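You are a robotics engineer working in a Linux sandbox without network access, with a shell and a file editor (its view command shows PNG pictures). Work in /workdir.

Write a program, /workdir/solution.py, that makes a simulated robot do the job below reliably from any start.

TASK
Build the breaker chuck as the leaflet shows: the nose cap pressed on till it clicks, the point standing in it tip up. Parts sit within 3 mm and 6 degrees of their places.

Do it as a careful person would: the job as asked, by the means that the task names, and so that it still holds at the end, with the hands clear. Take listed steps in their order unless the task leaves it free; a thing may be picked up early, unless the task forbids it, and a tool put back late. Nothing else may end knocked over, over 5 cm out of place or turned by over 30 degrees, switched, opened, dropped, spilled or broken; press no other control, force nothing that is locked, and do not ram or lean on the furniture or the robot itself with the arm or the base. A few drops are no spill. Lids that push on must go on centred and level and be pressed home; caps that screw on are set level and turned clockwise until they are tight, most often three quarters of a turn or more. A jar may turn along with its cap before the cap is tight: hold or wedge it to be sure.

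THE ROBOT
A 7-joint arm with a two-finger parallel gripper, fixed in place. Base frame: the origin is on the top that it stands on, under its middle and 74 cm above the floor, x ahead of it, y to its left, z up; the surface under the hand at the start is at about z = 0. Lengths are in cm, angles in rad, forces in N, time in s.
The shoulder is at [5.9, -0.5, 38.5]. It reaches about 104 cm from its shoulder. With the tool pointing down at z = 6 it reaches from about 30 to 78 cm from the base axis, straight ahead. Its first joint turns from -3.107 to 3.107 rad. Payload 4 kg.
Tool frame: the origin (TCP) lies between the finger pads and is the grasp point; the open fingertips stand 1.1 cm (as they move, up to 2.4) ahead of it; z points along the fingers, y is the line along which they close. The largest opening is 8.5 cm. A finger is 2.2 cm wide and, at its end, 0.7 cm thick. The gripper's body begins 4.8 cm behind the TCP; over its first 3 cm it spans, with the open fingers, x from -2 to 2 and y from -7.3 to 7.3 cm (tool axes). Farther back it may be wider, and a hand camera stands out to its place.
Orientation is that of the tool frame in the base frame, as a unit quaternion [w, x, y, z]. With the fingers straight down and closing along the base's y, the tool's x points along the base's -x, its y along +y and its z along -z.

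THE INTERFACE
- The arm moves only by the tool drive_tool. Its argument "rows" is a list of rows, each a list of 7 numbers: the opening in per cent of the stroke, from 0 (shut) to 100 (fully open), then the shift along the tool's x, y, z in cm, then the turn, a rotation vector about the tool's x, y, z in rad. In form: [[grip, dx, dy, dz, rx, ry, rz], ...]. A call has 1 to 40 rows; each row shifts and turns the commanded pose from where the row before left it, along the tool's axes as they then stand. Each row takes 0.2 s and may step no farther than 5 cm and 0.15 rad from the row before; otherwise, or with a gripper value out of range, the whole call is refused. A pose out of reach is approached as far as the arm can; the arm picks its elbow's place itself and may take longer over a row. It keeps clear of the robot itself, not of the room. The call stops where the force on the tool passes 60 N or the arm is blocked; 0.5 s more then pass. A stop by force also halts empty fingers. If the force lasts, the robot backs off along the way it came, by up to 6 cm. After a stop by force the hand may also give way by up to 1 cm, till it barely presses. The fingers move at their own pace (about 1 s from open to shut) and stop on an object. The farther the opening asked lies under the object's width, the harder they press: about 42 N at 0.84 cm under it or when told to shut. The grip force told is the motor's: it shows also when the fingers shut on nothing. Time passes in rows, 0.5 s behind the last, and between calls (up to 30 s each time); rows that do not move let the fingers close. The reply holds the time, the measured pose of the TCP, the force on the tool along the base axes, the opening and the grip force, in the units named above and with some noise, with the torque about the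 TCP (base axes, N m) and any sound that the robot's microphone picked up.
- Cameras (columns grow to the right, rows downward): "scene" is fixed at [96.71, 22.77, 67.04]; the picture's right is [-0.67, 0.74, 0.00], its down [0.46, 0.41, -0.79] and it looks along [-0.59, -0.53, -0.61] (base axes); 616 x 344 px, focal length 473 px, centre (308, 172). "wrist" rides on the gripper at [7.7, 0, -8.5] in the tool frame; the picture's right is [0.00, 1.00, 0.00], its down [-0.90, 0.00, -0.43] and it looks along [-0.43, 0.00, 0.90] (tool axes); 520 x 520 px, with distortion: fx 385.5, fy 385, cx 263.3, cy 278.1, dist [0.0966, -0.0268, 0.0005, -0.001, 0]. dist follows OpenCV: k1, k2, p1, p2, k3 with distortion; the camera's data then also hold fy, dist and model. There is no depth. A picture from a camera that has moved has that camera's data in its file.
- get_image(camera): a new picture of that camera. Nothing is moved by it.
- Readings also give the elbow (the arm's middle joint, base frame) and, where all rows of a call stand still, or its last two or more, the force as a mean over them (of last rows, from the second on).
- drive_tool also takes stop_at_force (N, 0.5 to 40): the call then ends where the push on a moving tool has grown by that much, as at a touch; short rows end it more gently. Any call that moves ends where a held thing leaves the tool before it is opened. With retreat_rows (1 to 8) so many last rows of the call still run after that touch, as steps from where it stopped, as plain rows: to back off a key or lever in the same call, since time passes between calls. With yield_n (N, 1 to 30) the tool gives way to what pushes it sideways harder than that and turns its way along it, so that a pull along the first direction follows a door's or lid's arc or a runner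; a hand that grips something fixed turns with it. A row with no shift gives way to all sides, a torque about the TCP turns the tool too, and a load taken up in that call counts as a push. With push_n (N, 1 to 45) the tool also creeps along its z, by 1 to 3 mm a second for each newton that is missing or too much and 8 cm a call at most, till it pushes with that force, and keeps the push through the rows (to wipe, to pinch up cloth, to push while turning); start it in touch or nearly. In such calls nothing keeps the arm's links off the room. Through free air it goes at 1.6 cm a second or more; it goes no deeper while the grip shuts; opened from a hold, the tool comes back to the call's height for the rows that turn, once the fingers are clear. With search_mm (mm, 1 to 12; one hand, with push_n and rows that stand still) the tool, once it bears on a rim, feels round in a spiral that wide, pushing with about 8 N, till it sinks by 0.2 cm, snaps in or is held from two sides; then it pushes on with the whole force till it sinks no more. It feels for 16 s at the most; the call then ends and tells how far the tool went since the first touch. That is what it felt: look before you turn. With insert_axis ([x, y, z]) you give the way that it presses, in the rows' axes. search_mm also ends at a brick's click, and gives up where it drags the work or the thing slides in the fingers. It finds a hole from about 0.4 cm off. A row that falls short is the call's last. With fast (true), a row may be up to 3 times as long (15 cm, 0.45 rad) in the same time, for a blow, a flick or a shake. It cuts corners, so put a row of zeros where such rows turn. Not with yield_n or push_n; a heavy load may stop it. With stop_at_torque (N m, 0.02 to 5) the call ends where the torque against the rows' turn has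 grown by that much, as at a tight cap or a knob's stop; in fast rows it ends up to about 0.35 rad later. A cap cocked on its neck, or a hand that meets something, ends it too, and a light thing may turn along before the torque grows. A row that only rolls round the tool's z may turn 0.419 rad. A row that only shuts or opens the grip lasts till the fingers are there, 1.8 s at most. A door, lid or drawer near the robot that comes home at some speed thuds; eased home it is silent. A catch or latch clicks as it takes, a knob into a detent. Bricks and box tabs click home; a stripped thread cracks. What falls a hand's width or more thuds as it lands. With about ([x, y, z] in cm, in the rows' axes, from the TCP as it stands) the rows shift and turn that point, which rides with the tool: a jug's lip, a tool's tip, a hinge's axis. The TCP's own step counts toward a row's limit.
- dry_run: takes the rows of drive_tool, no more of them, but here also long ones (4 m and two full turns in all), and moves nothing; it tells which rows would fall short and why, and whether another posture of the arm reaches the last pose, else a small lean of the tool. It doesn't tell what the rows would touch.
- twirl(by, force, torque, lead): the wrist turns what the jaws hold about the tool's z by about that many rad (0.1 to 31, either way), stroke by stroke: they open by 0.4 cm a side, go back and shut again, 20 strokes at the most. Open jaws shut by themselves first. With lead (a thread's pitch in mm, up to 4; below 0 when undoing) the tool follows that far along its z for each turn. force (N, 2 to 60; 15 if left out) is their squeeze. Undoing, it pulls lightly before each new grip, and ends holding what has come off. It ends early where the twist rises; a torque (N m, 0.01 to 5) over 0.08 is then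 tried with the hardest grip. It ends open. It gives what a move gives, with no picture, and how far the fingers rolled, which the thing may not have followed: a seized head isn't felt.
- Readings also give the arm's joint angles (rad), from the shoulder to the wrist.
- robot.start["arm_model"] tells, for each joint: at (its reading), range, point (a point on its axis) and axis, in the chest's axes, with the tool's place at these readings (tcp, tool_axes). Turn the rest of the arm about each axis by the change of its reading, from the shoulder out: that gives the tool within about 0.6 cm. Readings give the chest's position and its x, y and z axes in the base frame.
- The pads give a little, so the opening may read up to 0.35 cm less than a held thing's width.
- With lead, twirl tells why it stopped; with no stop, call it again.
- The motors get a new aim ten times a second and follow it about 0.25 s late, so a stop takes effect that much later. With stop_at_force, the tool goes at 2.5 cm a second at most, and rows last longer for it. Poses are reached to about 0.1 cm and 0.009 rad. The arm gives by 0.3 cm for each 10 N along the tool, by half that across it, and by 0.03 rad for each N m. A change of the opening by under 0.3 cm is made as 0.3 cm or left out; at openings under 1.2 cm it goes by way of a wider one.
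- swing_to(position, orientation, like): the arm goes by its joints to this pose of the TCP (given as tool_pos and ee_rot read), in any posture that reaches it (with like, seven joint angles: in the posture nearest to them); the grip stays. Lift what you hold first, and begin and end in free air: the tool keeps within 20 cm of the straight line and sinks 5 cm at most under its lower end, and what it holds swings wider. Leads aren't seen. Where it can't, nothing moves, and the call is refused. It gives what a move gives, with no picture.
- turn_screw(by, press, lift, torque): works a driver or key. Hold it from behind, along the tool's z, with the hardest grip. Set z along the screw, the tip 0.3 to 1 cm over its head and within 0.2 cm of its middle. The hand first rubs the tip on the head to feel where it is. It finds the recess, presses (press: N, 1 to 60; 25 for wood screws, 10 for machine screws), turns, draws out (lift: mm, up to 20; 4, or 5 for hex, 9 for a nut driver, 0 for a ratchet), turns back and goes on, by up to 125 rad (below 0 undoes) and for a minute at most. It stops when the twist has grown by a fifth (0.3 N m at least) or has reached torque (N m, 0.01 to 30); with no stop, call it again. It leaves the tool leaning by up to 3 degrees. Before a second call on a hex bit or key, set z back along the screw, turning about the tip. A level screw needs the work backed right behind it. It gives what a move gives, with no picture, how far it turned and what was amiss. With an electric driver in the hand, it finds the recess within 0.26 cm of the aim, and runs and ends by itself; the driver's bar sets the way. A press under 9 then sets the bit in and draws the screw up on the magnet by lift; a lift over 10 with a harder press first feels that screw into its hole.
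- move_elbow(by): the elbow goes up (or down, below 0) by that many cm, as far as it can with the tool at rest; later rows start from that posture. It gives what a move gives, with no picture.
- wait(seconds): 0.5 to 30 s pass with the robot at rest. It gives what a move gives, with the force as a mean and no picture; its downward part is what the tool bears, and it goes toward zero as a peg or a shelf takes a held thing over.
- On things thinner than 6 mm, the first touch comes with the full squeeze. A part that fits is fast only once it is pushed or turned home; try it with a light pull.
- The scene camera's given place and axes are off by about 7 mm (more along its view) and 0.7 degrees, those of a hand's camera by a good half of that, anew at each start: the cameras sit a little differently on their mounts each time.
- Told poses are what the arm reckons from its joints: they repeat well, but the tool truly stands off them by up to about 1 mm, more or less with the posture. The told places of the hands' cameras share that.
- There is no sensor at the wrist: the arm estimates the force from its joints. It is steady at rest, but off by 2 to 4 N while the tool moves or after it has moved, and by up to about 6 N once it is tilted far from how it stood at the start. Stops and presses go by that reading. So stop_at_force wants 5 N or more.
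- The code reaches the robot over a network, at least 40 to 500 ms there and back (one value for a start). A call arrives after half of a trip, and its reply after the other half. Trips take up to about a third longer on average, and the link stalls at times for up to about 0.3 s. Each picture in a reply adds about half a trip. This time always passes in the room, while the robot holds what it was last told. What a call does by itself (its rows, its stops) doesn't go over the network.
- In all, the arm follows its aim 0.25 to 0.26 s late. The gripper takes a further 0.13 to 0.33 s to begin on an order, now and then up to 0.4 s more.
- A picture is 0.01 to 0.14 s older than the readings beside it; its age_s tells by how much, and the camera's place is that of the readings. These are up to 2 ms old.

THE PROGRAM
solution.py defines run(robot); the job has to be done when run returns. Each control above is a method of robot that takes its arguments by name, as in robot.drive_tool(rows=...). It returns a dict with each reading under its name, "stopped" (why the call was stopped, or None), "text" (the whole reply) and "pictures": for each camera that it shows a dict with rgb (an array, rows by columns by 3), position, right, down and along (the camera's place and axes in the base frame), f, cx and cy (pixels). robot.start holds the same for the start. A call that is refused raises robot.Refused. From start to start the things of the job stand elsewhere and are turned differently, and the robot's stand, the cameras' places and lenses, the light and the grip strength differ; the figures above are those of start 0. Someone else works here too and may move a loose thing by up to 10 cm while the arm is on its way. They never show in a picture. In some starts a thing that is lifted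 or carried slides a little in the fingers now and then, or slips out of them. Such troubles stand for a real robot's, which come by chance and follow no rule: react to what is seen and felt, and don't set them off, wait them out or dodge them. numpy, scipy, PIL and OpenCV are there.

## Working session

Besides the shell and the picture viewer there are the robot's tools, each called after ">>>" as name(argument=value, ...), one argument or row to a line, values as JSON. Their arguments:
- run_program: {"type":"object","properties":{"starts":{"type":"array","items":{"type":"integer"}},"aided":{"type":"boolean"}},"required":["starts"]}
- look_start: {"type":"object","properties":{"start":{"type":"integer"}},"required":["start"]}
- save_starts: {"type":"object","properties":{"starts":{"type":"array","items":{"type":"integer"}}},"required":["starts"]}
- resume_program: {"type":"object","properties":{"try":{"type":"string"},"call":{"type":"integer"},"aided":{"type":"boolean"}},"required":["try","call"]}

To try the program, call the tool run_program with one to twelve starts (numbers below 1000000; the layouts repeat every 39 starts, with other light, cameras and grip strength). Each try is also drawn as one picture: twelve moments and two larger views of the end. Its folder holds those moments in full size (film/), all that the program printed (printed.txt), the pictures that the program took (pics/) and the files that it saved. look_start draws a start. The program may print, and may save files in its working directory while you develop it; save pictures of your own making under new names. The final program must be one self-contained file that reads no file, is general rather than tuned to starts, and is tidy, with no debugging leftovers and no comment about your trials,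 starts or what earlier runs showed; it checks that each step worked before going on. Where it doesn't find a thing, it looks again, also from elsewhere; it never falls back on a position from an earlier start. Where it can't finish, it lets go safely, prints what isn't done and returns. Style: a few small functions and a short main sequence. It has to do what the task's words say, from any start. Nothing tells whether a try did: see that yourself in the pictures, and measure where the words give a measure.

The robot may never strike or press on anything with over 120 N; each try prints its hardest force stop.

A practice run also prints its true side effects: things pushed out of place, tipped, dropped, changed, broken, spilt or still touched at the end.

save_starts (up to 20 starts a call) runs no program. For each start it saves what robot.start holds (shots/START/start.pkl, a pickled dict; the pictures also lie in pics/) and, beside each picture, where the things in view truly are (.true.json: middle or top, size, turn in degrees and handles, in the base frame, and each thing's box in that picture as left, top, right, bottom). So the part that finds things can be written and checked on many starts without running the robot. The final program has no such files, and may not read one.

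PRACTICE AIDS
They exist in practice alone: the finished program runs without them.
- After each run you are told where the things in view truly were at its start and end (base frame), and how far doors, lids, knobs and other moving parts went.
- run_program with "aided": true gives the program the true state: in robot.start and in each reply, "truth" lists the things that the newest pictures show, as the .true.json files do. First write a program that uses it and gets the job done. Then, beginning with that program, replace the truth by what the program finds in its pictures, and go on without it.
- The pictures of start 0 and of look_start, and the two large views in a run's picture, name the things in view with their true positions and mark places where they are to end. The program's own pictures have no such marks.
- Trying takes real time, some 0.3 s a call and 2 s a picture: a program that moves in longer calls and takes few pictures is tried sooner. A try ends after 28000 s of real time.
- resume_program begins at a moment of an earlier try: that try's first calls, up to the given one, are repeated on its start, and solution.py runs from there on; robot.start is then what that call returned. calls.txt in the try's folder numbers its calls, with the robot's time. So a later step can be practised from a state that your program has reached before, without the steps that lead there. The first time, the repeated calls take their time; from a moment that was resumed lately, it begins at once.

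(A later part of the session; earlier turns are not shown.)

```bash
cd /workdir && ls && wc -l src/*.py && cat src/70_job.py
```

```text
dev
final_v1.py
final_v2.py
final_v3.py
pics
runs
shots
solution.py
src
src_v1
src_v2
src_v3
src_v4
src_v5
src_v6
start0
view
   66 src/10_head.py
  120 src/20_shape.py
  142 src/25_things.py
  129 src/30_view.py
  190 src/35_find.py
  112 src/40_hand.py
  130 src/50_arm.py
  197 src/60_survey.py
  410 src/70_job.py
 1496 total


# ---------------------------------------------------------------- choosing a grasp

ABOVE = 8.0     # height from which the hand looks at a part before it takes it


def grasp_pose(grip, tilt):
    """The tool's pose in the part's frame, with the camera towards x."""
    corner = 1.1 * (abs(np.cos(tilt)) + abs(np.sin(tilt)))
    pad = (grip.low + corner) * Z - np.sign(tilt) * max(corner - grip.bite, 0) * X
    return pose(pad) @ tool_turn(0, tilt) @ pose([0, grip.offset, 1.1 - fingertip(grip.width)])


def seats(arm, where, part):
    """The poses that the part may have in the chuck, and a cost for each."""
    if part not in ROLLERS:
        return [(where[SPINDLE] @ pose(part.seat * Z, a * Z), 0) for a in YAWS]
    pockets = [where[SPINDLE] @ pose(turn=a * Z) @ pose([POCKET_X, 0, part.seat]) for a in (0, np.pi)]
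    pockets.sort(key=lambda T: -np.linalg.norm(T[:3, 3] - arm.model.foot))
    taken = [where[other] for other in ROLLERS if other is not part and other in where]
    return [(T @ pose(turn=a * Z), 10 * i) for i, T in enumerate(pockets) for a in (0, np.pi)
            if all(apart(T, other) > 2 for other in taken)]


def best_seat(arm, where, held, posture=None):
    """The seat that the hand reaches best with the part held like this, and its cost."""
    part, grip = held.part, held.grip
    if grip.drop is None:
        return None, np.inf
    options, top = seats(arm, where, part), part.entry - part.seat
    cost = arm.model.cost(held.tool_at(np.array([T for T, _ in options])), [grip.drop + 0.1, top + 1, top + 5],
                          hand_balls(grip.width + 0.6), obstacles(where, part), posture)
    cost += [extra for _, extra in options]
    return options[cost.argmin()][0], cost.min()


def room_at(where, places):
    """How far each place is from the nearest thing."""
    return np.min([shape.distance(apply(inv(T), places)) for shape, T in obstacles(where)], axis=0)


def roll_clear(arm, where, part):
    """Rolls a part that lies against something a little towards the open side, under the fingertips."""
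    T, opening = where.pop(part), 1.5
    ways = np.array([level(heading(T[:3, 2]) + a) for a in (np.pi / 2, -np.pi / 2)])
    way = ways[room_at(where, part.middle(T) + 2 * ways).argmax()]
    top = part.middle(T) + (part.width / 2 + fingertip(opening)) * Z
    starts = list(product((0.7, 0.35, 0), heading(way) + np.array([0, np.pi])))
    tools = np.array([pose(top - back * way) @ tool_turn(yaw, 0) for back, yaw in starts])
    cost = arm.model.cost(tools, [0, ABOVE], hand_balls(opening), obstacles(where)) - [9 * back for back, _ in starts]
    note("roll", part.middle(T), way, cost)  # DEV
    if abs(T[2, 2]) < 0.5 and np.isfinite(cost.min()):
        tool, back = tools[cost.argmin()], starts[cost.argmin()][0]
        arm.grip(opening)
        arm.travel(shifted(tool, ABOVE * Z), where)
        arm.move(shifted(tool, -0.5 * Z), 0.2, force=6)
        arm.move(shifted(arm.aim, -0.1 * Z))
        arm.move(shifted(arm.aim, 2 * (back + 0.8) * way), 0.15)
        note("rolled", arm.tool[:3, 3] - tool[:3, 3], arm.reply["ft_force"])  # DEV
        arm.rise(1, 0.2)


def plan_grasp(arm, where, part):
    """The best tool pose to take the part, and how it will be held. A hold that can't put it in comes last."""
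    standing, plans = abs(where[part][2, 2]) > 0.5, []
    for grip, end in product(part.grips if standing else part.side_grips, (UPRIGHT, part.flip)):
        for tilt in np.array(grip.tilts) * DEG:
            grasp = part.frame(grip) @ grasp_pose(grip, tilt)
            tools = np.array([where[part] @ end @ pose(turn=a * Z) @ grasp for a in YAWS])
            tools = tools[(np.abs(tools[:, 2, 1]) < 0.1) & (tools[:, 2, 2] < -0.45)]
            if not len(tools):
                continue
            cost = arm.model.cost(tools, [0, 3, ABOVE], hand_balls(grip.width + grip.spare),
                                  obstacles(where, part), arm.joints)
            if part in ROLLERS and part in racked(where):
                cost += 5 * (1 - np.abs(tools[:, :3, 1] @ where[RACK][:3, 1]))
            if np.isfinite(cost.min()):
                held = Held(part, grip, inv(grasp if part.two_way else end @ grasp))
                onward = min(best_seat(arm, where, held)[1], 30 + 12 * held.pose[2, 2])
                liking = (2 if tilt > 0 or not standing else 6) * abs(tilt - grip.tilts[0] * DEG)
                plans.append((cost.min() + onward + liking * (1 if standing else 0.2), tools[cost.argmin()], held))
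                note("option", tilt / DEG, cost.min(), onward, level=2)  # DEV
    if not plans:
        roll_clear(arm, where, part)
        raise Setback(f"the fingers can't get round the {part.name}")
    best = min(plans, key=lambda plan: plan[0])  # DEV
    note("plan", part.name, where[part][:3, 3], "lean", lean(where[part]) / DEG, "cost", best[0], "tilt", (np.pi - lean(best[2].pose)) / DEG, "yaw", heading(-np.cross(best[1][:3, 1], Z)) / DEG)  # DEV
    return min(plans, key=lambda plan: plan[0])[1:]


# ---------------------------------------------------------------- taking a part

def racked(where):
    return [part for part in STEPS
            if part.in_rack and part in where and apart(where[part], where[RACK] @ pose(part.in_rack)) < 0.1]


def locate(view, where, part):
    """Measures the part anew in a close picture. False if it isn't there or rests in another way."""
    stock = racked(where)
    spot(view, where, [other for other in loose(where) if other is not part])
    if part in stock:
        where[RACK] = fit(view.without([(p, where[p]) for p in stock]), RACK, where[RACK], [1.2, 1.2, 0, 0, 0, 0.06])
        where.update({p: where[RACK] @ pose(p.in_rack) for p in stock})
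        note("rack", where[RACK][:3, 3], edge_match(view, RACK, where[RACK]), "part", edge_match(view, part, where[part]))  # DEV
        return edge_match(view, part, where[part]) > 0.2
    view, middle = alone(view, where, part), part.middle(where[part])
    as_known = shifted(where[part], -middle * [1, 1, 0])
    found, *rivals = [find(view, part, middle, 13, rest) for rest in [as_known, *part.rests]]
    found = best_of([found, nudged(view, part, where[part], 0.4)])
    note("close", part.name, found.merit, *([found.pose[:3, 3], lean(found.pose) / DEG] if found.merit else []), [f.merit for f in rivals])  # DEV
    where[part] = found.pose
    return found.merit > max(LIKELY - 0.05, best_of(rivals).merit - 0.12)


def hover(arm, where, part):
    """Brings the open hand over the part. Returns the tool's pose for the grasp, and how it will hold."""
    if part not in where and not search(arm, where, part):
        # the search leaves out the part's own seat, so that is the next place to look
        where[part] = seats(arm, where, part)[0][0]
        raise Setback(f"the {part.name} is nowhere to be seen")
    for looks in range(5):
        tool, held = plan_grasp(arm, where, part)
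        opening, over = min(held.grip.width + held.grip.spare, STROKE), shifted(tool, ABOVE * Z)
        if arm.opening != opening:
            arm.grip(opening)
        if looks and apart(over, arm.aim) < 1 and np.linalg.norm(turn_between(over, arm.aim)) < 0.3:
            return tool, held
        arm.travel(over, where)
        if not locate(arm.look(), where, part):
            break
    del where[part]
    raise Setback(f"the {part.name} isn't where it was thought to be")


def sight_between_fingers(arm, held):
    """Makes sure that the part is still there, and learns how far along its line of sight the camera errs."""
    view, part = arm.look(), held.part
    T = arm.tool @ held.pose
    ray = unit(apply(T, part.height * Z) - view.eye)
    pivot = pose(T[:3, 3], Rotation.align_vectors([ray, arm.tool[:3, 1]], [Z, Y], [1e3, 1])[0].as_matrix())
    F = fit(view, part, T, [0.2, 0.3, 0.4, 0, 0, 0], pivot)
    note("between", (F[:3, 3] - T[:3, 3]) @ pivot[:3, :3], edge_match(view, part, F), truth(arm, part))  # DEV
    if edge_match(view, part, F) < 0.2:
        raise Setback(f"the {part.name} isn't between the fingers")
    held.bias = (F[:3, 3] - T[:3, 3]) @ ray * ray @ arm.tool[:3, :3]


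def take(arm, where, part):
    """Grips the part and lifts it."""
    tool, held = hover(arm, where, part)
    arm.move(shifted(tool, (ABOVE - 1) * Z))
    reached = arm.move(shifted(tool, 1.5 * Z), 0.5, force=10) and arm.move(tool, 0.25, force=8)
    if part not in racked(where):
        del where[part]
    if not reached:
        short = arm.tool[2, 3] - tool[2, 3]
        if short > 0.8:
            raise Setback(f"the fingers met something at the {part.name}")
        held.pose = inv(shifted(tool, short * Z)) @ tool @ held.pose
    if not part.in_rack:
        sight_between_fingers(arm, held)
    arm.grip(held.grip.width - held.grip.squeeze)
    note("gripped", arm.width, arm.reply["grip_force"], "off", (inv(tool) @ arm.tool)[:3, 3])  # DEV
    if arm.width < held.grip.width - 0.5 and held.grip.squeeze == 1:
        where.pop(part, None)
        raise Setback(f"the fingers missed the {part.name}")
    arm.held = held
    arm.rise(3, 0.6)
    arm.rise(ABOVE - 3, 2)
    watch(arm)
    where.pop(part, None)


def watch(arm):
    """Makes sure that the part is in the hand, and follows it if it has slid or turned. Returns the picture."""
    view, held = arm.look(), arm.held
    part, grip = held.part, held.grip
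    flat = min(arm.width / part.width, 1) if part in (BUFFER, CAP) and grip.width == part.width else 1
    shape = copy(part)
    shape.edges = [edge * np.tile([1, flat, 1], 2) for edge in part.edges]
    T, y = arm.tool @ shifted(held.pose, held.bias), arm.tool[:3, 1]
    pivot = pose(apply(arm.tool, (fingertip(grip.width) - 1.1) * Z),
                 Rotation.align_vectors([y, (T @ part.frame(grip))[:3, 2]], [Y, Z])[0].as_matrix())
    play = np.array([0.07, 0.06, 0.04, 0.003, 0.01, 0]) + 0.04 * bool(grip.offset) * np.r_[0, 0, 0, 1, 1, 0]
    slips = [(0, 0), (0.07, [0, 0, 1.6, 0, 0, 0])] + [(0.15, [0.25, 0, 0.3, 0, 0.21, 0])] * (not part.in_rack)
    fits = [(doubt, fit(view, shape, T, play + slip, pivot)) for doubt, slip in slips[:1 if grip.endwise else 3]]
    found = max((Find(edge_match(view, shape, F) - doubt, F) for doubt, F in fits), key=lambda f: f.merit)
    record("hand", part=part.name, hold=held.pose, bias=held.bias, tool=arm.tool, mount=arm.mount, width=arm.width)  # DEV
    D = inv(pivot) @ found.pose @ inv(T) @ pivot  # DEV
    note("in hand", D[:3, 3], turn_between(np.eye(4), D)[1] / DEG, [edge_match(view, shape, F) for _, F in fits], "w", arm.width, arm.reply["grip_force"], truth(arm, part), "SLID" * int(found.pose is not fits[0][1]))  # DEV
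    if (found.merit < 0.25) if grip.squeeze < 1 else (arm.width < grip.width - 0.5):
        arm.held = None
    if not arm.held or found.merit < 0.15:
        raise Setback(f"the {part.name} isn't where it should be in the hand")
    held.pose = shifted(inv(arm.tool) @ found.pose, -held.bias)
    if grip.offset:
        # the finger in its bore centres the ring, and that finger's tip limits how far down it can be brought
        held.pose[[0, 2], 3] = 0, fingertip(grip.width) + grip.low
    return view


def free_places(arm, where):
    """Handy spots on the bench with room round them, the best first."""
    spots = np.array([arm.model.foot + r * level(a * DEG) for r in (45, 52, 59, 66) for a in range(-60, 91, 6)])
    far = np.linalg.norm(spots - where[SPINDLE][:3, 3], axis=1)
    return spots[np.argsort(far + 5 * np.maximum(12 - room_at(where, spots + Z), 0))[:6]]


def set_down(arm, where):
    """Puts a held part on a free spot: upright if the hand can (the point in its rack), else on its side."""
    if not arm.held:
        return
    where.pop(arm.held.part, None)
    held, spots = arm.held, free_places(arm, where)
    part, opening = held.part, held.grip.release
    rests = [(spot, UPRIGHT, 0) for spot in ([apply(where[RACK], part.in_rack)] if part is POINT else spots)]
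    rests += [(spot, part.tipped(90) @ pose(turn=a * Z), 20) for spot in spots for a in (0, np.pi)]
    places = np.array([pose(spot, a * Z) @ rest for spot, rest, _ in rests for a in YAWS])
    cost = arm.model.cost(held.tool_at(places), [0.2, 3, ABOVE], hand_balls(opening), obstacles(where), arm.joints)
    cost += np.repeat([extra + 0.1 * i for i, (_, _, extra) in enumerate(rests)], len(YAWS))
    cost += 2 * (places[:, :3, 2] * unit(places[:, :3, 3] - arm.model.foot)).sum(1)
    if not np.isfinite(cost.min()):
        raise Setback(f"there is no room to put the {part.name} down")
    place = places[cost.argmin()]
    note("set down", place[:3, 3], lean(place) / DEG, cost.min())  # DEV
    arm.travel(shifted(held.tool_at(place), 6 * Z), where)
    arm.move(shifted(held.tool_at(place), -0.05 * Z), 0.15, force=7)
    arm.let_go(opening)
    where[part] = place
    arm.rise(ABOVE + part.height - held.grip.low, 2)


# ---------------------------------------------------------------- putting it in

def line_up(arm, where, seat):
    """Brings the held part just over its rim. Returns the tool's pose for the seat."""
    held = arm.held
    over = (held.part.entry - held.part.seat + 0.6) * Z
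    tool = held.tool_at(seat)
    for _ in range(3):
        arm.move(shifted(tool, over), 1.0, force=10)
        view = watch(arm)
        hidden = [(part, T) for part, T in {**where, held.part: arm.tool @ held.pose}.items() if part in STEPS]
        spindle = fit(view.without(hidden, rim=3), SPINDLE, where[SPINDLE], [0.1, 0.1, 0.05, 0.002, 0.002, 0.002])
        # this picture and the survey count alike
        place = (seat[:3, 3] + apply(spindle @ inv(where[SPINDLE]), seat[:3, 3] + over) - over) / 2
        tool = held.tool_at(pose(place, seat[:3, :3]))
        note("line up", place + over - (arm.tool @ held.pose)[:3, 3], "spindle", spindle[:3, 3] - where[SPINDLE][:3, 3], "aim off", arm.tool[:3, 3] - arm.aim[:3, 3], turn_between(arm.aim, arm.tool) / DEG)  # DEV
        if apart(shifted(tool, over), arm.aim) < 0.35:
            arm.move(shifted(tool, over), 0.2)
            return tool
    raise Setback(f"the {held.part.name} can't be lined up")


def push_home(arm, tool):
    """Goes down to the tool pose unless something bears. Returns how far short of it the tool ends."""
    for force in (7, 10):
        through = arm.move(shifted(tool, -0.1 * Z), 0.2, force=force)
        note("push", arm.tool[:3, 3] - tool[:3, 3], arm.reply["ft_force"], arm.width, through)  # DEV
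        if through or arm.tool[2, 3] - tool[2, 3] < 0.15:
            break
    return arm.tool[2, 3] - tool[2, 3]


def work_in(arm, where, seat):
    """Lowers the held part into its seat. If it catches on the rim, tries again a little to one side."""
    part, grip = arm.held.part, arm.held.grip
    well_in, nudge = np.clip(0.7 * (part.entry - part.seat - grip.drop), 0.3, 2), np.zeros(3)
    for tries in range(5):
        short = push_home(arm, shifted(line_up(arm, where, shifted(seat, nudge)), grip.drop * Z))
        if short < (well_in if tries else 0.3):
            return
        if short > well_in:
            nudge = 0.09 * level(2.4 * tries)
    raise Setback(f"the {part.name} doesn't go in")


def put_in(arm, where, seat):
    """Carries the held part to its seat, lowers it in and lets go. A roller comes in from the side."""
    held = arm.held
    part, grip = held.part, held.grip
    over = (part.entry - part.seat + 0.6) * Z
    aside = (seat[:3, 3] - where[SPINDLE][:3, 3]) * [1, 1, 0] / POCKET_X
    arm.travel(shifted(held.tool_at(seat), over + aside + (9.5 if part in ROLLERS else 3.5) * Z), where)
    watch(arm)
    where[part] = seat
    if part in ROLLERS and not arm.move(shifted(held.tool_at(seat), over + aside + Z), force=12):
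        raise Setback("the hand met something at the spindle")
    work_in(arm, where, seat)
    arm.let_go(grip.release)
    arm.move(shifted(arm.aim, 2 * Z + 0.7 * aside), 0.7)
    arm.rise(max(TUBE_TOP + 1, part.seat + part.height) + 3 - arm.aim[2, 3] + fingertip(arm.width))


def shows_seated(view, where, part, seat):
    """Whether the picture shows the part's upper edges at this seat, and no better higher up."""
    shape = copy(part)
    shape.edges = [edge for edge in part.edges if edge[0, 2] > 0.3]
    shape.distance = lambda P: np.minimum(part.distance(P), SPINDLE.distance(apply(inv(where[SPINDLE]) @ seat, P)))
    shifts = grid([0.1, 0.1, 0.8], [0.05] * 3) + 0.7 * Z
    support = view.support(placed(seen(view, shape, seat), seat @ poses(np.c_[shifts, 0 * shifts])))
    here, higher = support[shifts[:, 2] < 0.22].max(), support[shifts[:, 2] > 0.42].max()
    note("check", part.name, here, [higher])  # DEV
    return here > max(0.38, higher - 0.05)


def press(arm, where, part, force, turns):
    """Presses a ring down the spindle with both fingertips, once for each of these turns of the hand."""
    opening, clear = 2.0 if part is CAP else 3.1, TUBE_TOP + 1.5 - part.seat
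    top = pose(where[SPINDLE][:3, 3] + (part.seat + part.height + fingertip(opening)) * Z)
    arm.grip(opening)
    for turn in turns:
        tools = np.array([top @ tool_turn(a, 0) for a in flanking(where[SPINDLE], turn * DEG)])
        cost = arm.model.cost(tools, [0, clear], hand_balls(opening), obstacles(where, SPINDLE, *STEPS), arm.joints)
        tool = tools[cost.argmin()]
        arm.travel(shifted(tool, (clear + 2) * Z), where)
        arm.move(shifted(tool, clear * Z), 1.0, force=10)
        arm.move(shifted(tool, -0.04 * force * Z), 0.12, force=force)
        note("press", part.name, part.seat + arm.tool[2, 3] - tool[2, 3], arm.reply["ft_force"], arm.width, arm.heard, truth(arm, part))  # DEV
        arm.move(shifted(tool, (clear + 2) * Z), 1.0)


def is_seated(arm, where, part):
    """Whether the part is seen in its seat, looking aslant from up to three sides. If not, it counts as lost.

    A ring that isn't seen there at once may hang on the tube, and is pressed down from two directions.
    """
    for turn in (0, 0.6, -0.6):
        view = look_at(arm, where, part.middle(where[part]), 20 + part.seat + part.height / 2,
                       50 * DEG, flanking(where[SPINDLE], turn))
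        record("check", part=part.name, where={k.name: v for k, v in where.items()}, tool=arm.tool, mount=arm.mount, width=arm.width, seat=where[part]); note(truth(arm, part))  # DEV
        if shows_seated(view, where, part, where[part]):
            return True
        if turn == 0 and not part.in_rack:
            press(arm, where, part, 12, (0, 90))
    del where[part]
    return False


def press_cap(arm, where):
    """Presses the cap on until it clicks."""
    for force, turn in ((22, 0), (30, 90), (38, 45)):
        press(arm, where, CAP, force, [turn])
        if "snap" in arm.heard or "click" in arm.heard:
            return
    raise Setback("the nose cap doesn't click")


# ---------------------------------------------------------------- the job

def back_off(arm):
    """After a setback: finds out whether the hand still holds anything, and lifts it into free air."""
    if arm.held:
        with suppress(Setback):
            arm.grip(arm.opening)
        with suppress(Setback):
            watch(arm)
    lowest = arm.aim @ (arm.held.pose if arm.held else pose(fingertip(arm.width) * Z))
    with suppress(Setback):
        arm.rise(TUBE_TOP + 4 - lowest[2, 3], 1.5)


def persist(arm, where, step, *what):
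    """Does a step, anew after each setback."""
    for tries_left in reversed(range(10)):
        try:
            return step(arm, where, *what)
        except Setback as setback:
            note("SETBACK", setback, *[truth(arm, p) for p in what], level=-1)  # DEV
            state(arm, where, "setback " + " ".join(p.name for p in what))  # DEV
            back_off(arm)
            if not tries_left:
                raise
            print(f"Trying again: {setback}.")


def install(arm, where, part):
    """Gets the part into its seat from wherever it is, by way of the bench if it needs another grip."""
    for _ in range(5):
        set_down(arm, where)
        at_spindle = part in where and np.linalg.norm((where[part] - where[SPINDLE])[:2, 3]) < 3
        if at_spindle and is_seated(arm, where, part):
            return
        state(arm, where, part.name)  # DEV
        take(arm, where, part)
        seat, cost = best_seat(arm, where, arm.held, arm.joints)
        slid_to_tip = part is POINT and arm.width < POINT.width - 0.15
        if np.isfinite(cost) and not slid_to_tip:
            put_in(arm, where, seat)
    raise Setback(f"the {part.name} won't stay in its seat")


def run(robot):
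    arm, where, to_do = Arm(robot), {}, list(STEPS)
    try:
        persist(arm, where, survey)
        while to_do:
            arm.heard = ""
            persist(arm, where, install, to_do[0])
            if to_do[0] is CAP:
                persist(arm, where, press_cap)
            to_do.pop(0)
        print("The chuck is built.")
    except (Setback, robot.Refused) as setback:
        print(f"Stopped: {setback}. Not done: {', '.join(part.name for part in to_do)}.")
    with suppress(Setback):
        persist(arm, where, set_down)
        arm.rise(5)
```

```bash
cd /workdir && cat src/10_head.py src/25_things.py src/50_arm.py
```

```text
"""Builds the breaker chuck: rollers, locking ring, spring, buffer ring, sleeve, nose cap, point.

Things are found by fitting models of their edges and colours to the pictures. `where` maps each thing that
has been found to its pose. A step that fails its check raises Setback and is done anew from a fresh look.
Lengths are in cm. A pose is a 4x4 matrix; a part's origin is the middle of its foot, z up its axis.
"""
from collections import namedtuple
from contextlib import suppress
from copy import copy
from dataclasses import dataclass, field, replace
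from functools import cached_property
from itertools import product

import cv2
import numpy as np
from scipy.optimize import least_squares
from scipy.spatial import ConvexHull
from scipy.spatial.transform import Rotation


# ---------------------------------------------------------------- geometry

X, Y, Z = np.eye(3)
DEG = np.pi / 180
UPRIGHT = np.eye(4)


def unit(v):
    return v / (np.linalg.norm(v, axis=-1, keepdims=True) + 1e-12)


def pose(place=(0, 0, 0), turn=(0, 0, 0)):
    """The pose with this origin and this rotation vector or matrix."""
    T = np.eye(4)
    turn = np.array(turn, float)
    T[:3, :3], T[:3, 3] = turn if turn.ndim == 2 else cv2.Rodrigues(turn)[0], place
    return T


def inv(T):
    return pose(-T[:3, 3] @ T[:3, :3], T[:3, :3].T)


def apply(T, points):
    return np.asarray(points, float) @ T[:3, :3].T + T[:3, 3]


def shifted(T, by):
    return pose(T[:3, 3] + by, T[:3, :3])


def turn_between(A, B):
    """The rotation vector from A to B, in A's axes."""
    return Rotation.from_matrix(A[:3, :3].T @ B[:3, :3]).as_rotvec()


def heading(v):
    return np.arctan2(v[1], v[0])


def level(angle):
    return np.array([np.cos(angle), np.sin(angle), 0])


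def apart(A, B):
    return np.linalg.norm(A[:3, 3] - B[:3, 3])


# ---------------------------------------------------------------- the things

# Colours are log(red/green), log(blue/green) and log(brightness), all relative to the bench.
BENCH, PAPER, STEEL = (0.01, -0.01, -0.07), (0.16, -0.16, 0.65), (0.16, -0.13, 0.25)
GREEN, TEAL, RED = (-0.05, -0.19, -0.18), (-0.28, -0.12, -0.2), (1.05, -0.23, -0.22)
ORANGE, GREY, BLACK = (0.38, -0.46, 0.12), (0.08, -0.07, -0.3), (0.14, -0.11, -0.57)

TUBE_TOP, POCKET_X, RACK_TOP = 11.0, 2.0, 3.02

SPINDLE = Shape(
    "spindle", [block(5.44, 5.44, 1.05), block(3.8, 3.8, 2.2), Drum(2.9, 0, 3.6), Drum(1.3, 0, TUBE_TOP)],
    [rectangle(5.44, 5.44, 1.05), rectangle(3.8, 3.8, 2.2), circle(2.9, 3.6), circle(0.96, TUBE_TOP)]
    + [circle(0.655, 3.6, s * POCKET_X) for s in (1, -1)]
    + [circle(0.51, 2.48, x, y) for x, y in product((3.05, -3.05), repeat=2)]
    + [circle(0.33, 1.1, c, c) for c in (4.75, -4.75)],
    [Drum(1.29, 4.6, 9.6)],
    [painted(GREEN, rectangle(4.8, 4.8, 1.05), 16), painted(STEEL, circle(2.9, 3), 8)], np.pi / 2)

RACK = Shape("rack", [block(6.72, 2.18, RACK_TOP)], [rectangle(6.72, 2.18, z) for z in (RACK_TOP, 0)], [],
             [painted(ORANGE, rectangle(5.8, 1.4, RACK_TOP), 16)], np.pi / 2)


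def leaflet_frame(inset):
    corners = [(s * (21.1 - inset), 15.2 + t * (15.2 - inset)) for s, t in ((1, 1), (-1, 1), (-1, -1), (1, -1))]
    return polygon(*((x, -9.6 + 0.49 * up, 0.2 + 0.872 * up) for x, up in corners))


LEAFLET = Shape(
    "leaflet", [Hull((x, y, z) for x in (-21.1, 21.1) for y, z in ((-9.7, 0), (5.3, 26.7), (9.7, 0)))],
    [leaflet_frame(0)], [],
    [painted(PAPER, leaflet_frame(2), 24), painted(BENCH, segment((-21, -13, 0), (21, -13, 0)), 8)], np.pi)

STAND = Shape("robot's stand", [Hull(product((-10, 12), (-13.5, 21.5), (0, 10))), Drum(9, 0, 10),
                                Drum(5.5, 0, 42, x=6), Drum(3.5, 0, 120, x=-5.5, y=17.5)])
WALL = Shape("wall along the rack, and the next workplace", [
    Hull(product((-60, 120), (40, 70), (0, 150))), Hull(product((-100, -45), (0, 40), (0, 28)))])
UNSEEN = Shape("room not yet seen", [block(200, 200, 27)])


@dataclass
class Grip:
    """A way to hold a part, told as if it stood upright."""
    width: float                # between the finger pads
    low: float                  # how far over its foot the fingertips end
    tilts: tuple = (12, 0, 24, 36, 44, 52, 60, -12, -24, -36)      # of the tool in degrees, the best first
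    squeeze: float = 1.0        # how far under the width the fingers are told to shut
    spare: float = 2.0          # how far over the width they open
    offset: float = 0.0         # of the TCP from the part's axis, along the line of closing
    bite: float = 2.0           # how far past the axis the pads may reach
    drop: float | None = 0.0    # how far over its seat it is let go; None if the grip only serves to carry
    endwise: bool = False       # the pads are on its ends; `low` is then told as if it lay on its side

    @property
    def release(self):
        """The opening that lets go."""
        return self.width + min(self.spare, 1.5)


@dataclass(eq=False, kw_only=True)
class Part(Shape):
    width: float
    height: float
    grips: list                 # for when it stands, the best first
    side_grips: list            # for when it lies
    seat: float                 # height of its foot when it is in place
    entry: float = TUBE_TOP     # height of the rim that its foot has to pass
    two_way: bool = False       # both ends are alike
    in_rack: tuple = ()         # the place of its foot in the rack

    def __post_init__(self):
        self.flip = pose(self.height * Z, np.pi * X)
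        # how it may rest on the bench, and how else it may come to rest: on or in the rack, or leaning
        tips = (0, 90) if self.two_way else (0, 90, -90, 180)
        self.rests = [self.tipped(a) for a in tips]
        if self.in_rack:
            self.odd_rests = [shifted(rest, RACK_TOP * Z) for rest in self.rests] + [pose(self.in_rack * Z)]
        else:
            self.odd_rests = [self.tipped(a + b) for a in tips[::3] for b in (-30, -15, 15, 30)]

    def middle(self, T):
        return apply(T, self.height / 2 * Z)

    def tipped(self, degrees):
        """Its pose on the bench when it is tipped by this angle."""
        turn = pose(turn=degrees * DEG * Y)
        rise = np.abs(turn[2, [0, 2]]) @ [self.width, self.height] / 2
        return shifted(turn, rise * Z - self.middle(turn))

    def frame(self, grip):
        """The frame in which the grip is told, in the part's own."""
        return pose([-self.width / 2, 0, self.height / 2], np.c_[Y, Z, X]) if grip.endwise else UPRIGHT


def ring_part(name, colour, width, height, rims, wall, grips, hollow=0.0, **handling):
    """A ring, or a cup with this hollow under a thin lid.

    Its rims (radius, height) begin with the outer and the inner one of its top face.
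    """
    top, bore, lid = rims[0][0], min(rim[0] for rim in rims), height - 0.4
    rims = rims + ([(hollow, 0.08), (hollow, lid), (bore, lid)] if hollow else [])
    solids = [Drum(wall.r - 0.03, 0.1, height - 0.3, max(bore, hollow) + 0.05),
              Drum(top, lid + 0.05, height - 0.03, bore + 0.12)]
    side_grips = [replace(grips[-1], tilts=(44, 52, 60, -36, 90)),
                  Grip(height, width - 1.6, (0,), grips[0].squeeze, drop=None, endwise=True)]
    beside = [segment((0, y, 0), (0, y, height / 2)) for y in (width / 2 + 1.2, -width / 2 - 1.2)]
    swatches = [painted(colour, circle((top + rims[1][0]) / 2, height - 0.2), 10), painted(BENCH, np.vstack(beside), 4)]
    return Part(name, solids, [circle(*rim) for rim in rims], [wall], swatches, width=width, height=height,
                grips=grips, side_grips=side_grips, two_way=not hollow, **handling)


ROLLERS = [Part(name, [Drum(0.6, 0.15, 2.65), Drum(0.47, 0, 2.8)],
                [circle(0.45, 2.8), circle(0.6, 2.65), circle(0.6, 0.15)], [Drum(0.6, 0.2, 2.6)],
                [painted(STEEL, circle(0.25, 2.8), 7)], width=1.2, height=2.8,
                grips=[Grip(1.2, 1.25, (-15, -12, -20, -25, -30, -35), bite=0.5)],
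                side_grips=[Grip(1.2, 0.7, (-35, -45, 45, 55, -60, -90, 90), spare=1.2, bite=0.5, drop=0.55),
                            Grip(2.8, 0.15, (0, 12, -12), spare=1.4, bite=0.3, drop=None, endwise=True)],
                seat=2.4, entry=3.6, two_way=True, in_rack=(x, 0, 2))
           for name, x in (("first locking roller", 4.36), ("second locking roller", 0.21))]
RING = ring_part("locking ring", GREY, 5.97, 2.1, [(2.94, 2.07), (1.35, 2.07), (2.95, 0.07)], Drum(2.96, 0.2, 1.7),
                 [Grip(5.97, 1.1)], hollow=2.66, seat=3.6)
SPRING = ring_part("coil spring", STEEL, 3.6, 2.4, [(1.79, 2.4), (1.43, 2.4), (1.75, 0.11)], Coil(1.78, 0.2, 2.2),
                   [Grip(3.6, 0.5)], seat=5.7)
BUFFER = ring_part("buffer ring", RED, 4.0, 1.1, [(1.87, 1.1), (1.42, 1.11), (2.0, 0.11), (1.33, 0.08)],
                   Drum(1.98, 0.2, 0.7),
                   [Grip(1.1, 0.5, (0,), squeeze=0.15, spare=1.0, offset=1.45, drop=2.45),
                    Grip(4.0, 0.15, squeeze=0.8, drop=None)],
                   seat=8.1)
SLEEVE = ring_part("grip sleeve", TEAL, 5.35, 4.0, [(2.37, 4.0), (1.36, 3.92), (2.65, 3.69), (2.63, 0.03)],
                   Drum(2.55, 0.9, 3.4), [Grip(5.35, 1.8)], hollow=2.04, seat=5.7)
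CAP = ring_part("nose cap", BLACK, 3.8, 1.7, [(1.59, 1.7), (1.04, 1.72), (1.9, 0.08)], Drum(1.88, 0.2, 1.3),
                [Grip(3.8, 0.3, squeeze=0.27, drop=0.2)], hollow=1.44, seat=9.8)
SHAFT, TIP = Drum(0.89, 0.1, 11.2), Drum(0.89, 11.2, 15.9, taper=0.17)
POINT = Part("point", [SHAFT, TIP], [circle(0.9, 6.4), circle(0.88, 0.1)], [replace(SHAFT, z0=3.2), TIP],
             [painted(GREY, segment((0, 0, 7), (0, 0, 14)), 6), painted(STEEL, segment((0, 0, 1), (0, 0, 6)), 4),
              painted(BENCH, polygon((0, 2, 10), (0, 0, 19), (0, -2, 10))[:-9], 6)],
             width=1.8, height=16.0, grips=[Grip(1.8, 9.3)],
             side_grips=[Grip(1.8, 5.85, (-35, -45, 45, 55, 65, -60, -90, 90), spare=1.4, bite=0.78, drop=0.6)],
             seat=6.0, entry=11.5, in_rack=(-4.35, 0, 0.4))

STEPS = [*ROLLERS, RING, SPRING, BUFFER, SLEEVE, CAP, POINT]


# ---------------------------------------------------------------- moving the arm

class Setback(Exception):
    """A step did not work."""


@dataclass
class Held:
    """A part with its grip and its pose in the tool's frame; the camera sees it `bias` away from there."""
    part: Part
    grip: Grip
    pose: np.ndarray
    bias: np.ndarray = field(default_factory=lambda: np.zeros(3))

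    def tool_at(self, T):
        """The tool's pose when the part has pose T."""
        return T @ inv(self.pose)

    def balls(self):
        """Balls that fill the part, like those of the hand."""
        width, height = self.part.width, self.part.height
        n = int(np.ceil(height / width))
        centres = apply(self.pose, np.outer((np.arange(n) + 0.5) * height / n, Z))
        return np.c_[centres, np.tile([np.hypot(width, height / n) / 2, 3], (n, 1))]


def obstacles(where, *but):
    """The (shape, pose) pairs that the arm has to keep clear of."""
    things = [(thing, T) for thing, T in where.items() if thing not in but] + [(STAND, UPRIGHT)]
    if RACK not in where or LEAFLET not in where:
        return things + [(UNSEEN, UPRIGHT)]
    behind = apply(inv(where[RACK]), where[LEAFLET][:3, 3])[1] > 0
    return things + [(WALL, where[RACK] @ pose(turn=(0 if behind else np.pi) * Z))]


class Arm:
    """The robot's controls, with the commanded pose (`aim`) and the measured one (`tool`) kept track of."""

    def __init__(self, robot):
        self.robot, self.model = robot, Kinematics(robot.start)
        self.mount, self.opening, self.held, self.heard, self.offsets = CAMERA, STROKE, None, "", []
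        self.read(robot.start)

    def read(self, reply, aim=None):
        w, x, y, z = reply["ee_rot"]
        self.tool = pose(reply["tool_pos"], Rotation.from_quat([x, y, z, w]).as_matrix())
        self.joints, self.width = np.array(reply["joint angles"]), reply["grip_width"]
        self.heard += str(reply.get("heard") or "")
        self.aim = self.tool if aim is None or apart(aim, self.tool) > 1.5 else aim
        self.reply = reply  # DEV
        if self.held and "left the tool" in str(reply.get("stopped")):
            raise Setback(f"the {self.held.part.name} slipped in the fingers")

    def row(self, shift=(0, 0, 0), turn=(0, 0, 0)):
        return [float(v) for v in (100 * min(self.opening / STROKE, 1), *shift, *turn)]

    def grip(self, opening):
        self.opening = min(max(opening, 0), STROKE)
        for _ in range(3):
            reply = self.robot.drive_tool(rows=[self.row()] * 2)
            self.read(reply, self.aim)
            if not reply["stopped"]:
                break

    def let_go(self, opening):
        self.held = None
        self.grip(opening)

    def move(self, goal, step=4.0, force=None):
        """Goes straight to the goal, `step` in each row. False if a touch or a block stopped it."""
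        start, way, turn = self.aim, goal[:3, 3] - self.aim[:3, 3], turn_between(self.aim, goal)
        n = int(min(40, 1 + max(np.linalg.norm(way) / step, np.linalg.norm(turn) / 0.08)))
        rows = [self.row(way / n @ (start @ pose(turn=turn * i / n))[:3, :3], turn / n) for i in range(n)]
        reply = self.robot.drive_tool(rows=rows, **({"stop_at_force": force} if force else {}))
        done = 1.0
        if reply["stopped"]:
            done = (np.array(reply["tool_pos"]) - start[:3, 3]) @ way / (way @ way + 1e-9)
        self.read(reply, shifted(start @ pose(turn=done * turn), done * way))
        return not reply["stopped"]

    def rise(self, by, step=4.0):
        if by > 0:
            self.move(shifted(self.aim, by * Z), step)

    def swing(self, posture, goal):
        x, y, z, w = Rotation.from_matrix(goal[:3, :3]).as_quat().tolist()
        try:
            reply = self.robot.swing_to(position=goal[:3, 3].tolist(), orientation=[w, x, y, z],
                                        like=posture.tolist())
            self.read(reply, goal)
        except self.robot.Refused:
            note("REFUSED", self.joints, posture, level=-1)  # DEV
            self.move(goal, force=15)
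        if apart(self.tool, goal) > 1.5 or np.linalg.norm(turn_between(self.tool, goal)) > 0.15:
            raise Setback("the arm was stopped on its way")

    def travel(self, goal, where):
        """Goes to the goal by the joints, lifting the arm at the shoulder as far as the things call for."""
        end, balls = self.model.solve(goal[None])[0], hand_balls(self.width)
        balls = np.vstack([balls, self.held.balls()]) if self.held else balls
        lift, routes = np.array([0, -1, 0, 0, 0, 0.5 * (abs(end[5]) < 1.4), 0]), []
        for a, b in product((0, 0.15, 0.3, 0.5, 0.8), repeat=2):
            stops = np.array([self.joints, self.joints + a * lift, end + b * lift, end])
            stops = stops.clip(*self.model.limits.T)
            path = np.vstack([np.linspace(p, q, n + 1)[1:] for p, q, n in zip(stops, stops[1:], (6, 30, 6))])
            costs = self.model.crowding(path, balls, obstacles(where))
            routes.append((costs.max() + costs.mean() + 1.5 * (a + b), stops))
        cost, stops = min(routes, key=lambda route: route[0])
        if not np.isfinite(cost + end.sum()):
            raise Setback("there is no free way")
        postures = [q for a, b in zip(stops, stops[1:])
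                    for q in np.linspace(a, b, 1 + int(np.ceil(np.abs(b - a).max() / 1.3)))[1:]]
        note("travel", goal[:3, 3], "cost", cost, "lifts", stops[0, 1] - stops[1, 1], stops[3, 1] - stops[2, 1], len(postures), "q", end)  # DEV
        for q in postures[:-1]:
            self.swing(q, self.model.forward(q[None])[0][0])
        self.swing(end, goal)

    def look(self):
        """A wrist picture. The camera's told pose, less its steady offset, is the finest reading of the tool's."""
        view = View(self.robot.get_image(camera="wrist")["pictures"]["wrist"])
        told = view.camera @ inv(CAMERA)
        self.offsets.append(self.tool[:3, 3] - told[:3, 3])
        self.tool = shifted(told, np.median(self.offsets, axis=0))
        view.camera = self.tool @ self.mount
        return view.without([(finger_shape(self.width), self.tool)])

    def overlook(self):
        return View(self.robot.get_image(camera="scene")["pictures"]["scene"])
```

```bash
cd /workdir && cat dev/ed.py && cat dev/build.py && cat dev/x9.py && cat dev/sheet.py
```

```text
def sub(f, a, b):
    import glob
    f = glob.glob(f'/workdir/src/{f}*')[0]
    s = open(f).read(); assert s.count(a) == 1, (f, s.count(a), a); open(f, 'w').write(s.replace(a, b))
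def swap(f, name, text):
    """replace a top-level def"""
    import glob, re
    f = glob.glob(f'/workdir/src/{f}*')[0]
    s = open(f).read(); m = re.search(rf'^def {name}\(.*?(?=\n\n\n|\Z)', s, re.S | re.M); assert m, name
    open(f, 'w').write(s[:m.start()] + text.strip('\n') + ('\n' if m.end() == len(s) else '') + s[m.end():])
"""build.py [final] | build.py EXPERIMENT.py RUN_DIR CALL"""
import glob, sys, pickle, re
src = ''.join(open(f).read() for f in sorted(glob.glob('/workdir/src/*.py')))
if 'final' in sys.argv: src = ''.join(l for l in src.splitlines(True) if '# DEV' not in l)
else:
    tail = open('/workdir/dev/devtail.py').read()
    if len(sys.argv) > 1:
        exp = open(sys.argv[1]).read()
        if len(sys.argv) > 2:
            d, n = sys.argv[2], int(sys.argv[3]); s = int(re.search(r'start(\d+)', d).group(1))
            start = {k: v for k, v in pickle.load(open(f'/workdir/shots/{s}/start.pkl', 'rb')).items() if k != 'pictures'}
            st = [r for r in pickle.load(open(d + '/records.pkl', 'rb')) if r['n'] <= n and r['kind'] == 'state'][-1]
            if st['n'] != n: st = dict(st, n=n); st.pop('reply')
            exp = f'RESUME = {pickle.dumps((start, st))!r}\n' + exp
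        tail = tail.replace('#EXPERIMENT', exp)
    src += tail
open('/workdir/solution.py', 'w').write(src); compile(src, 'solution.py', 'exec'); print(len(src.splitlines()), 'lines')
def true_z(arm):
    arm.look()
    t = [t for t in _T[0] if 'buffer' in t['name']]
    return (t[0]['centre'][2], t[0]['tilt']) if t else (-1, -1)

def run(robot):
    arm, where = Arm(robot), {}
    persist(arm, where, survey)
    for _ in range(3):
        tool, held = persist(arm, where, hover, BUFFER)
        arm.move(shifted(tool, 1.5 * Z), 2); arm.move(tool, 0.25, force=8)
        try: sight_between_fingers(arm, held); break
        except Setback: arm.rise(8); where.pop(BUFFER, None)
    ring = tool @ held.pose
    where.pop(BUFFER, None)
    shut = held.grip.width - held.grip.squeeze
    for k in range(5):
        t = ring @ pose(turn=k * 10.5 * DEG * Z) @ inv(held.pose)
        arm.move(t, 0.5); arm.grip(shut); w, f = arm.width, arm.reply["grip_force"]
        arm.move(shifted(t, 0.3 * Z), 0.5); arm.grip(2.1)
        z, tilt = true_z(arm)
        note("bench", k, w, round(f), z)
        if z > 0.75:
            arm.move(shifted(t, -0.35 * Z), 0.1); fz = arm.reply["ft_force"][2]; arm.move(shifted(t, 0.3 * Z), 0.3)
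            note("bench", k, "stripped", round(fz), true_z(arm)[0])
            break
    arm.move(t, 0.5); arm.grip(shut); note("bench", 9, "regrip", arm.width)
    arm.held = held; arm.rise(8, 2); watch(arm)
    seat, cost = best_seat(arm, where, arm.held, arm.joints)
    over = (BUFFER.entry - BUFFER.seat + 0.6) * Z
    arm.travel(shifted(held.tool_at(seat), over + 3.5 * Z), where); watch(arm)
    for tries in range(5):
        tool = shifted(line_up(arm, where, shifted(seat, 0.08 * bool(tries) * level(2.4 * tries))), held.grip.drop * Z)
        if push_home(arm, tool) < 0.15: break
    arm.let_go(2.1); note("tube opened", *true_z(arm))
    arm.rise(2, 0.7); note("tube risen", *true_z(arm))
"""sheet.py BATCH : the last slanted check picture of the rollers and of the buffer ring (with the spring), for each try"""
import sys, glob, json, re, numpy as np, cv2
tiles=[]
for d in sorted(glob.glob(f'/workdir/runs/{sys.argv[1]}_start*'), key=lambda d:int(d.split('start')[-1])):
    P=[]
    for f in sorted(glob.glob(d+'/pics/*_wrist.json')):
        j=json.load(open(f)); P.append((f,np.array(j['position']),np.array(j['along'])))
    f,p,a=P[-1]; c=p+a*(14-p[2])/a[2]
    row=[]
    for z,off in ((3.8,2.0),(8.65,0)):
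        ok=[f for f,p,a in P if abs(np.linalg.norm((p+a*(z-p[2])/a[2]-c)[:2])-off)<0.35 and 0.3<-a[2]<0.95 and 21<(z-p[2])/a[2]<36]
        if z<4:
            ok=[f for f in ok if int(f.split("/")[-1][:3])<150] or ok
            later=[f for f,p,a in P if np.linalg.norm((p+a*(4.65-p[2])/a[2]-c)[:2])<0.25 and 0.3<-a[2]<0.9 and f>ok[0]] if ok else []
            ok=[f for f in ok if not later or f<later[0]]
        im=cv2.imread(ok[-1][:-5]+'.png')[278-95:278+95,263-80:263+80] if ok else np.zeros((190,160,3),np.uint8)
        im=cv2.resize(im,None,fx=1.3,fy=1.3,interpolation=cv2.INTER_CUBIC)
        cv2.putText(im,d.split('start')[-1]+(' '+ok[-1].split('/')[-1][:3] if ok else ''),(3,14),0,0.5,(0,255,255),1); row.append(im)
    tiles.append(np.hstack(row))
while len(tiles)%3: tiles.append(0*tiles[0])
cv2.imwrite('/workdir/view/a.png',np.vstack([np.hstack(tiles[i:i+3]) for i in range(0,len(tiles),3)]))
```

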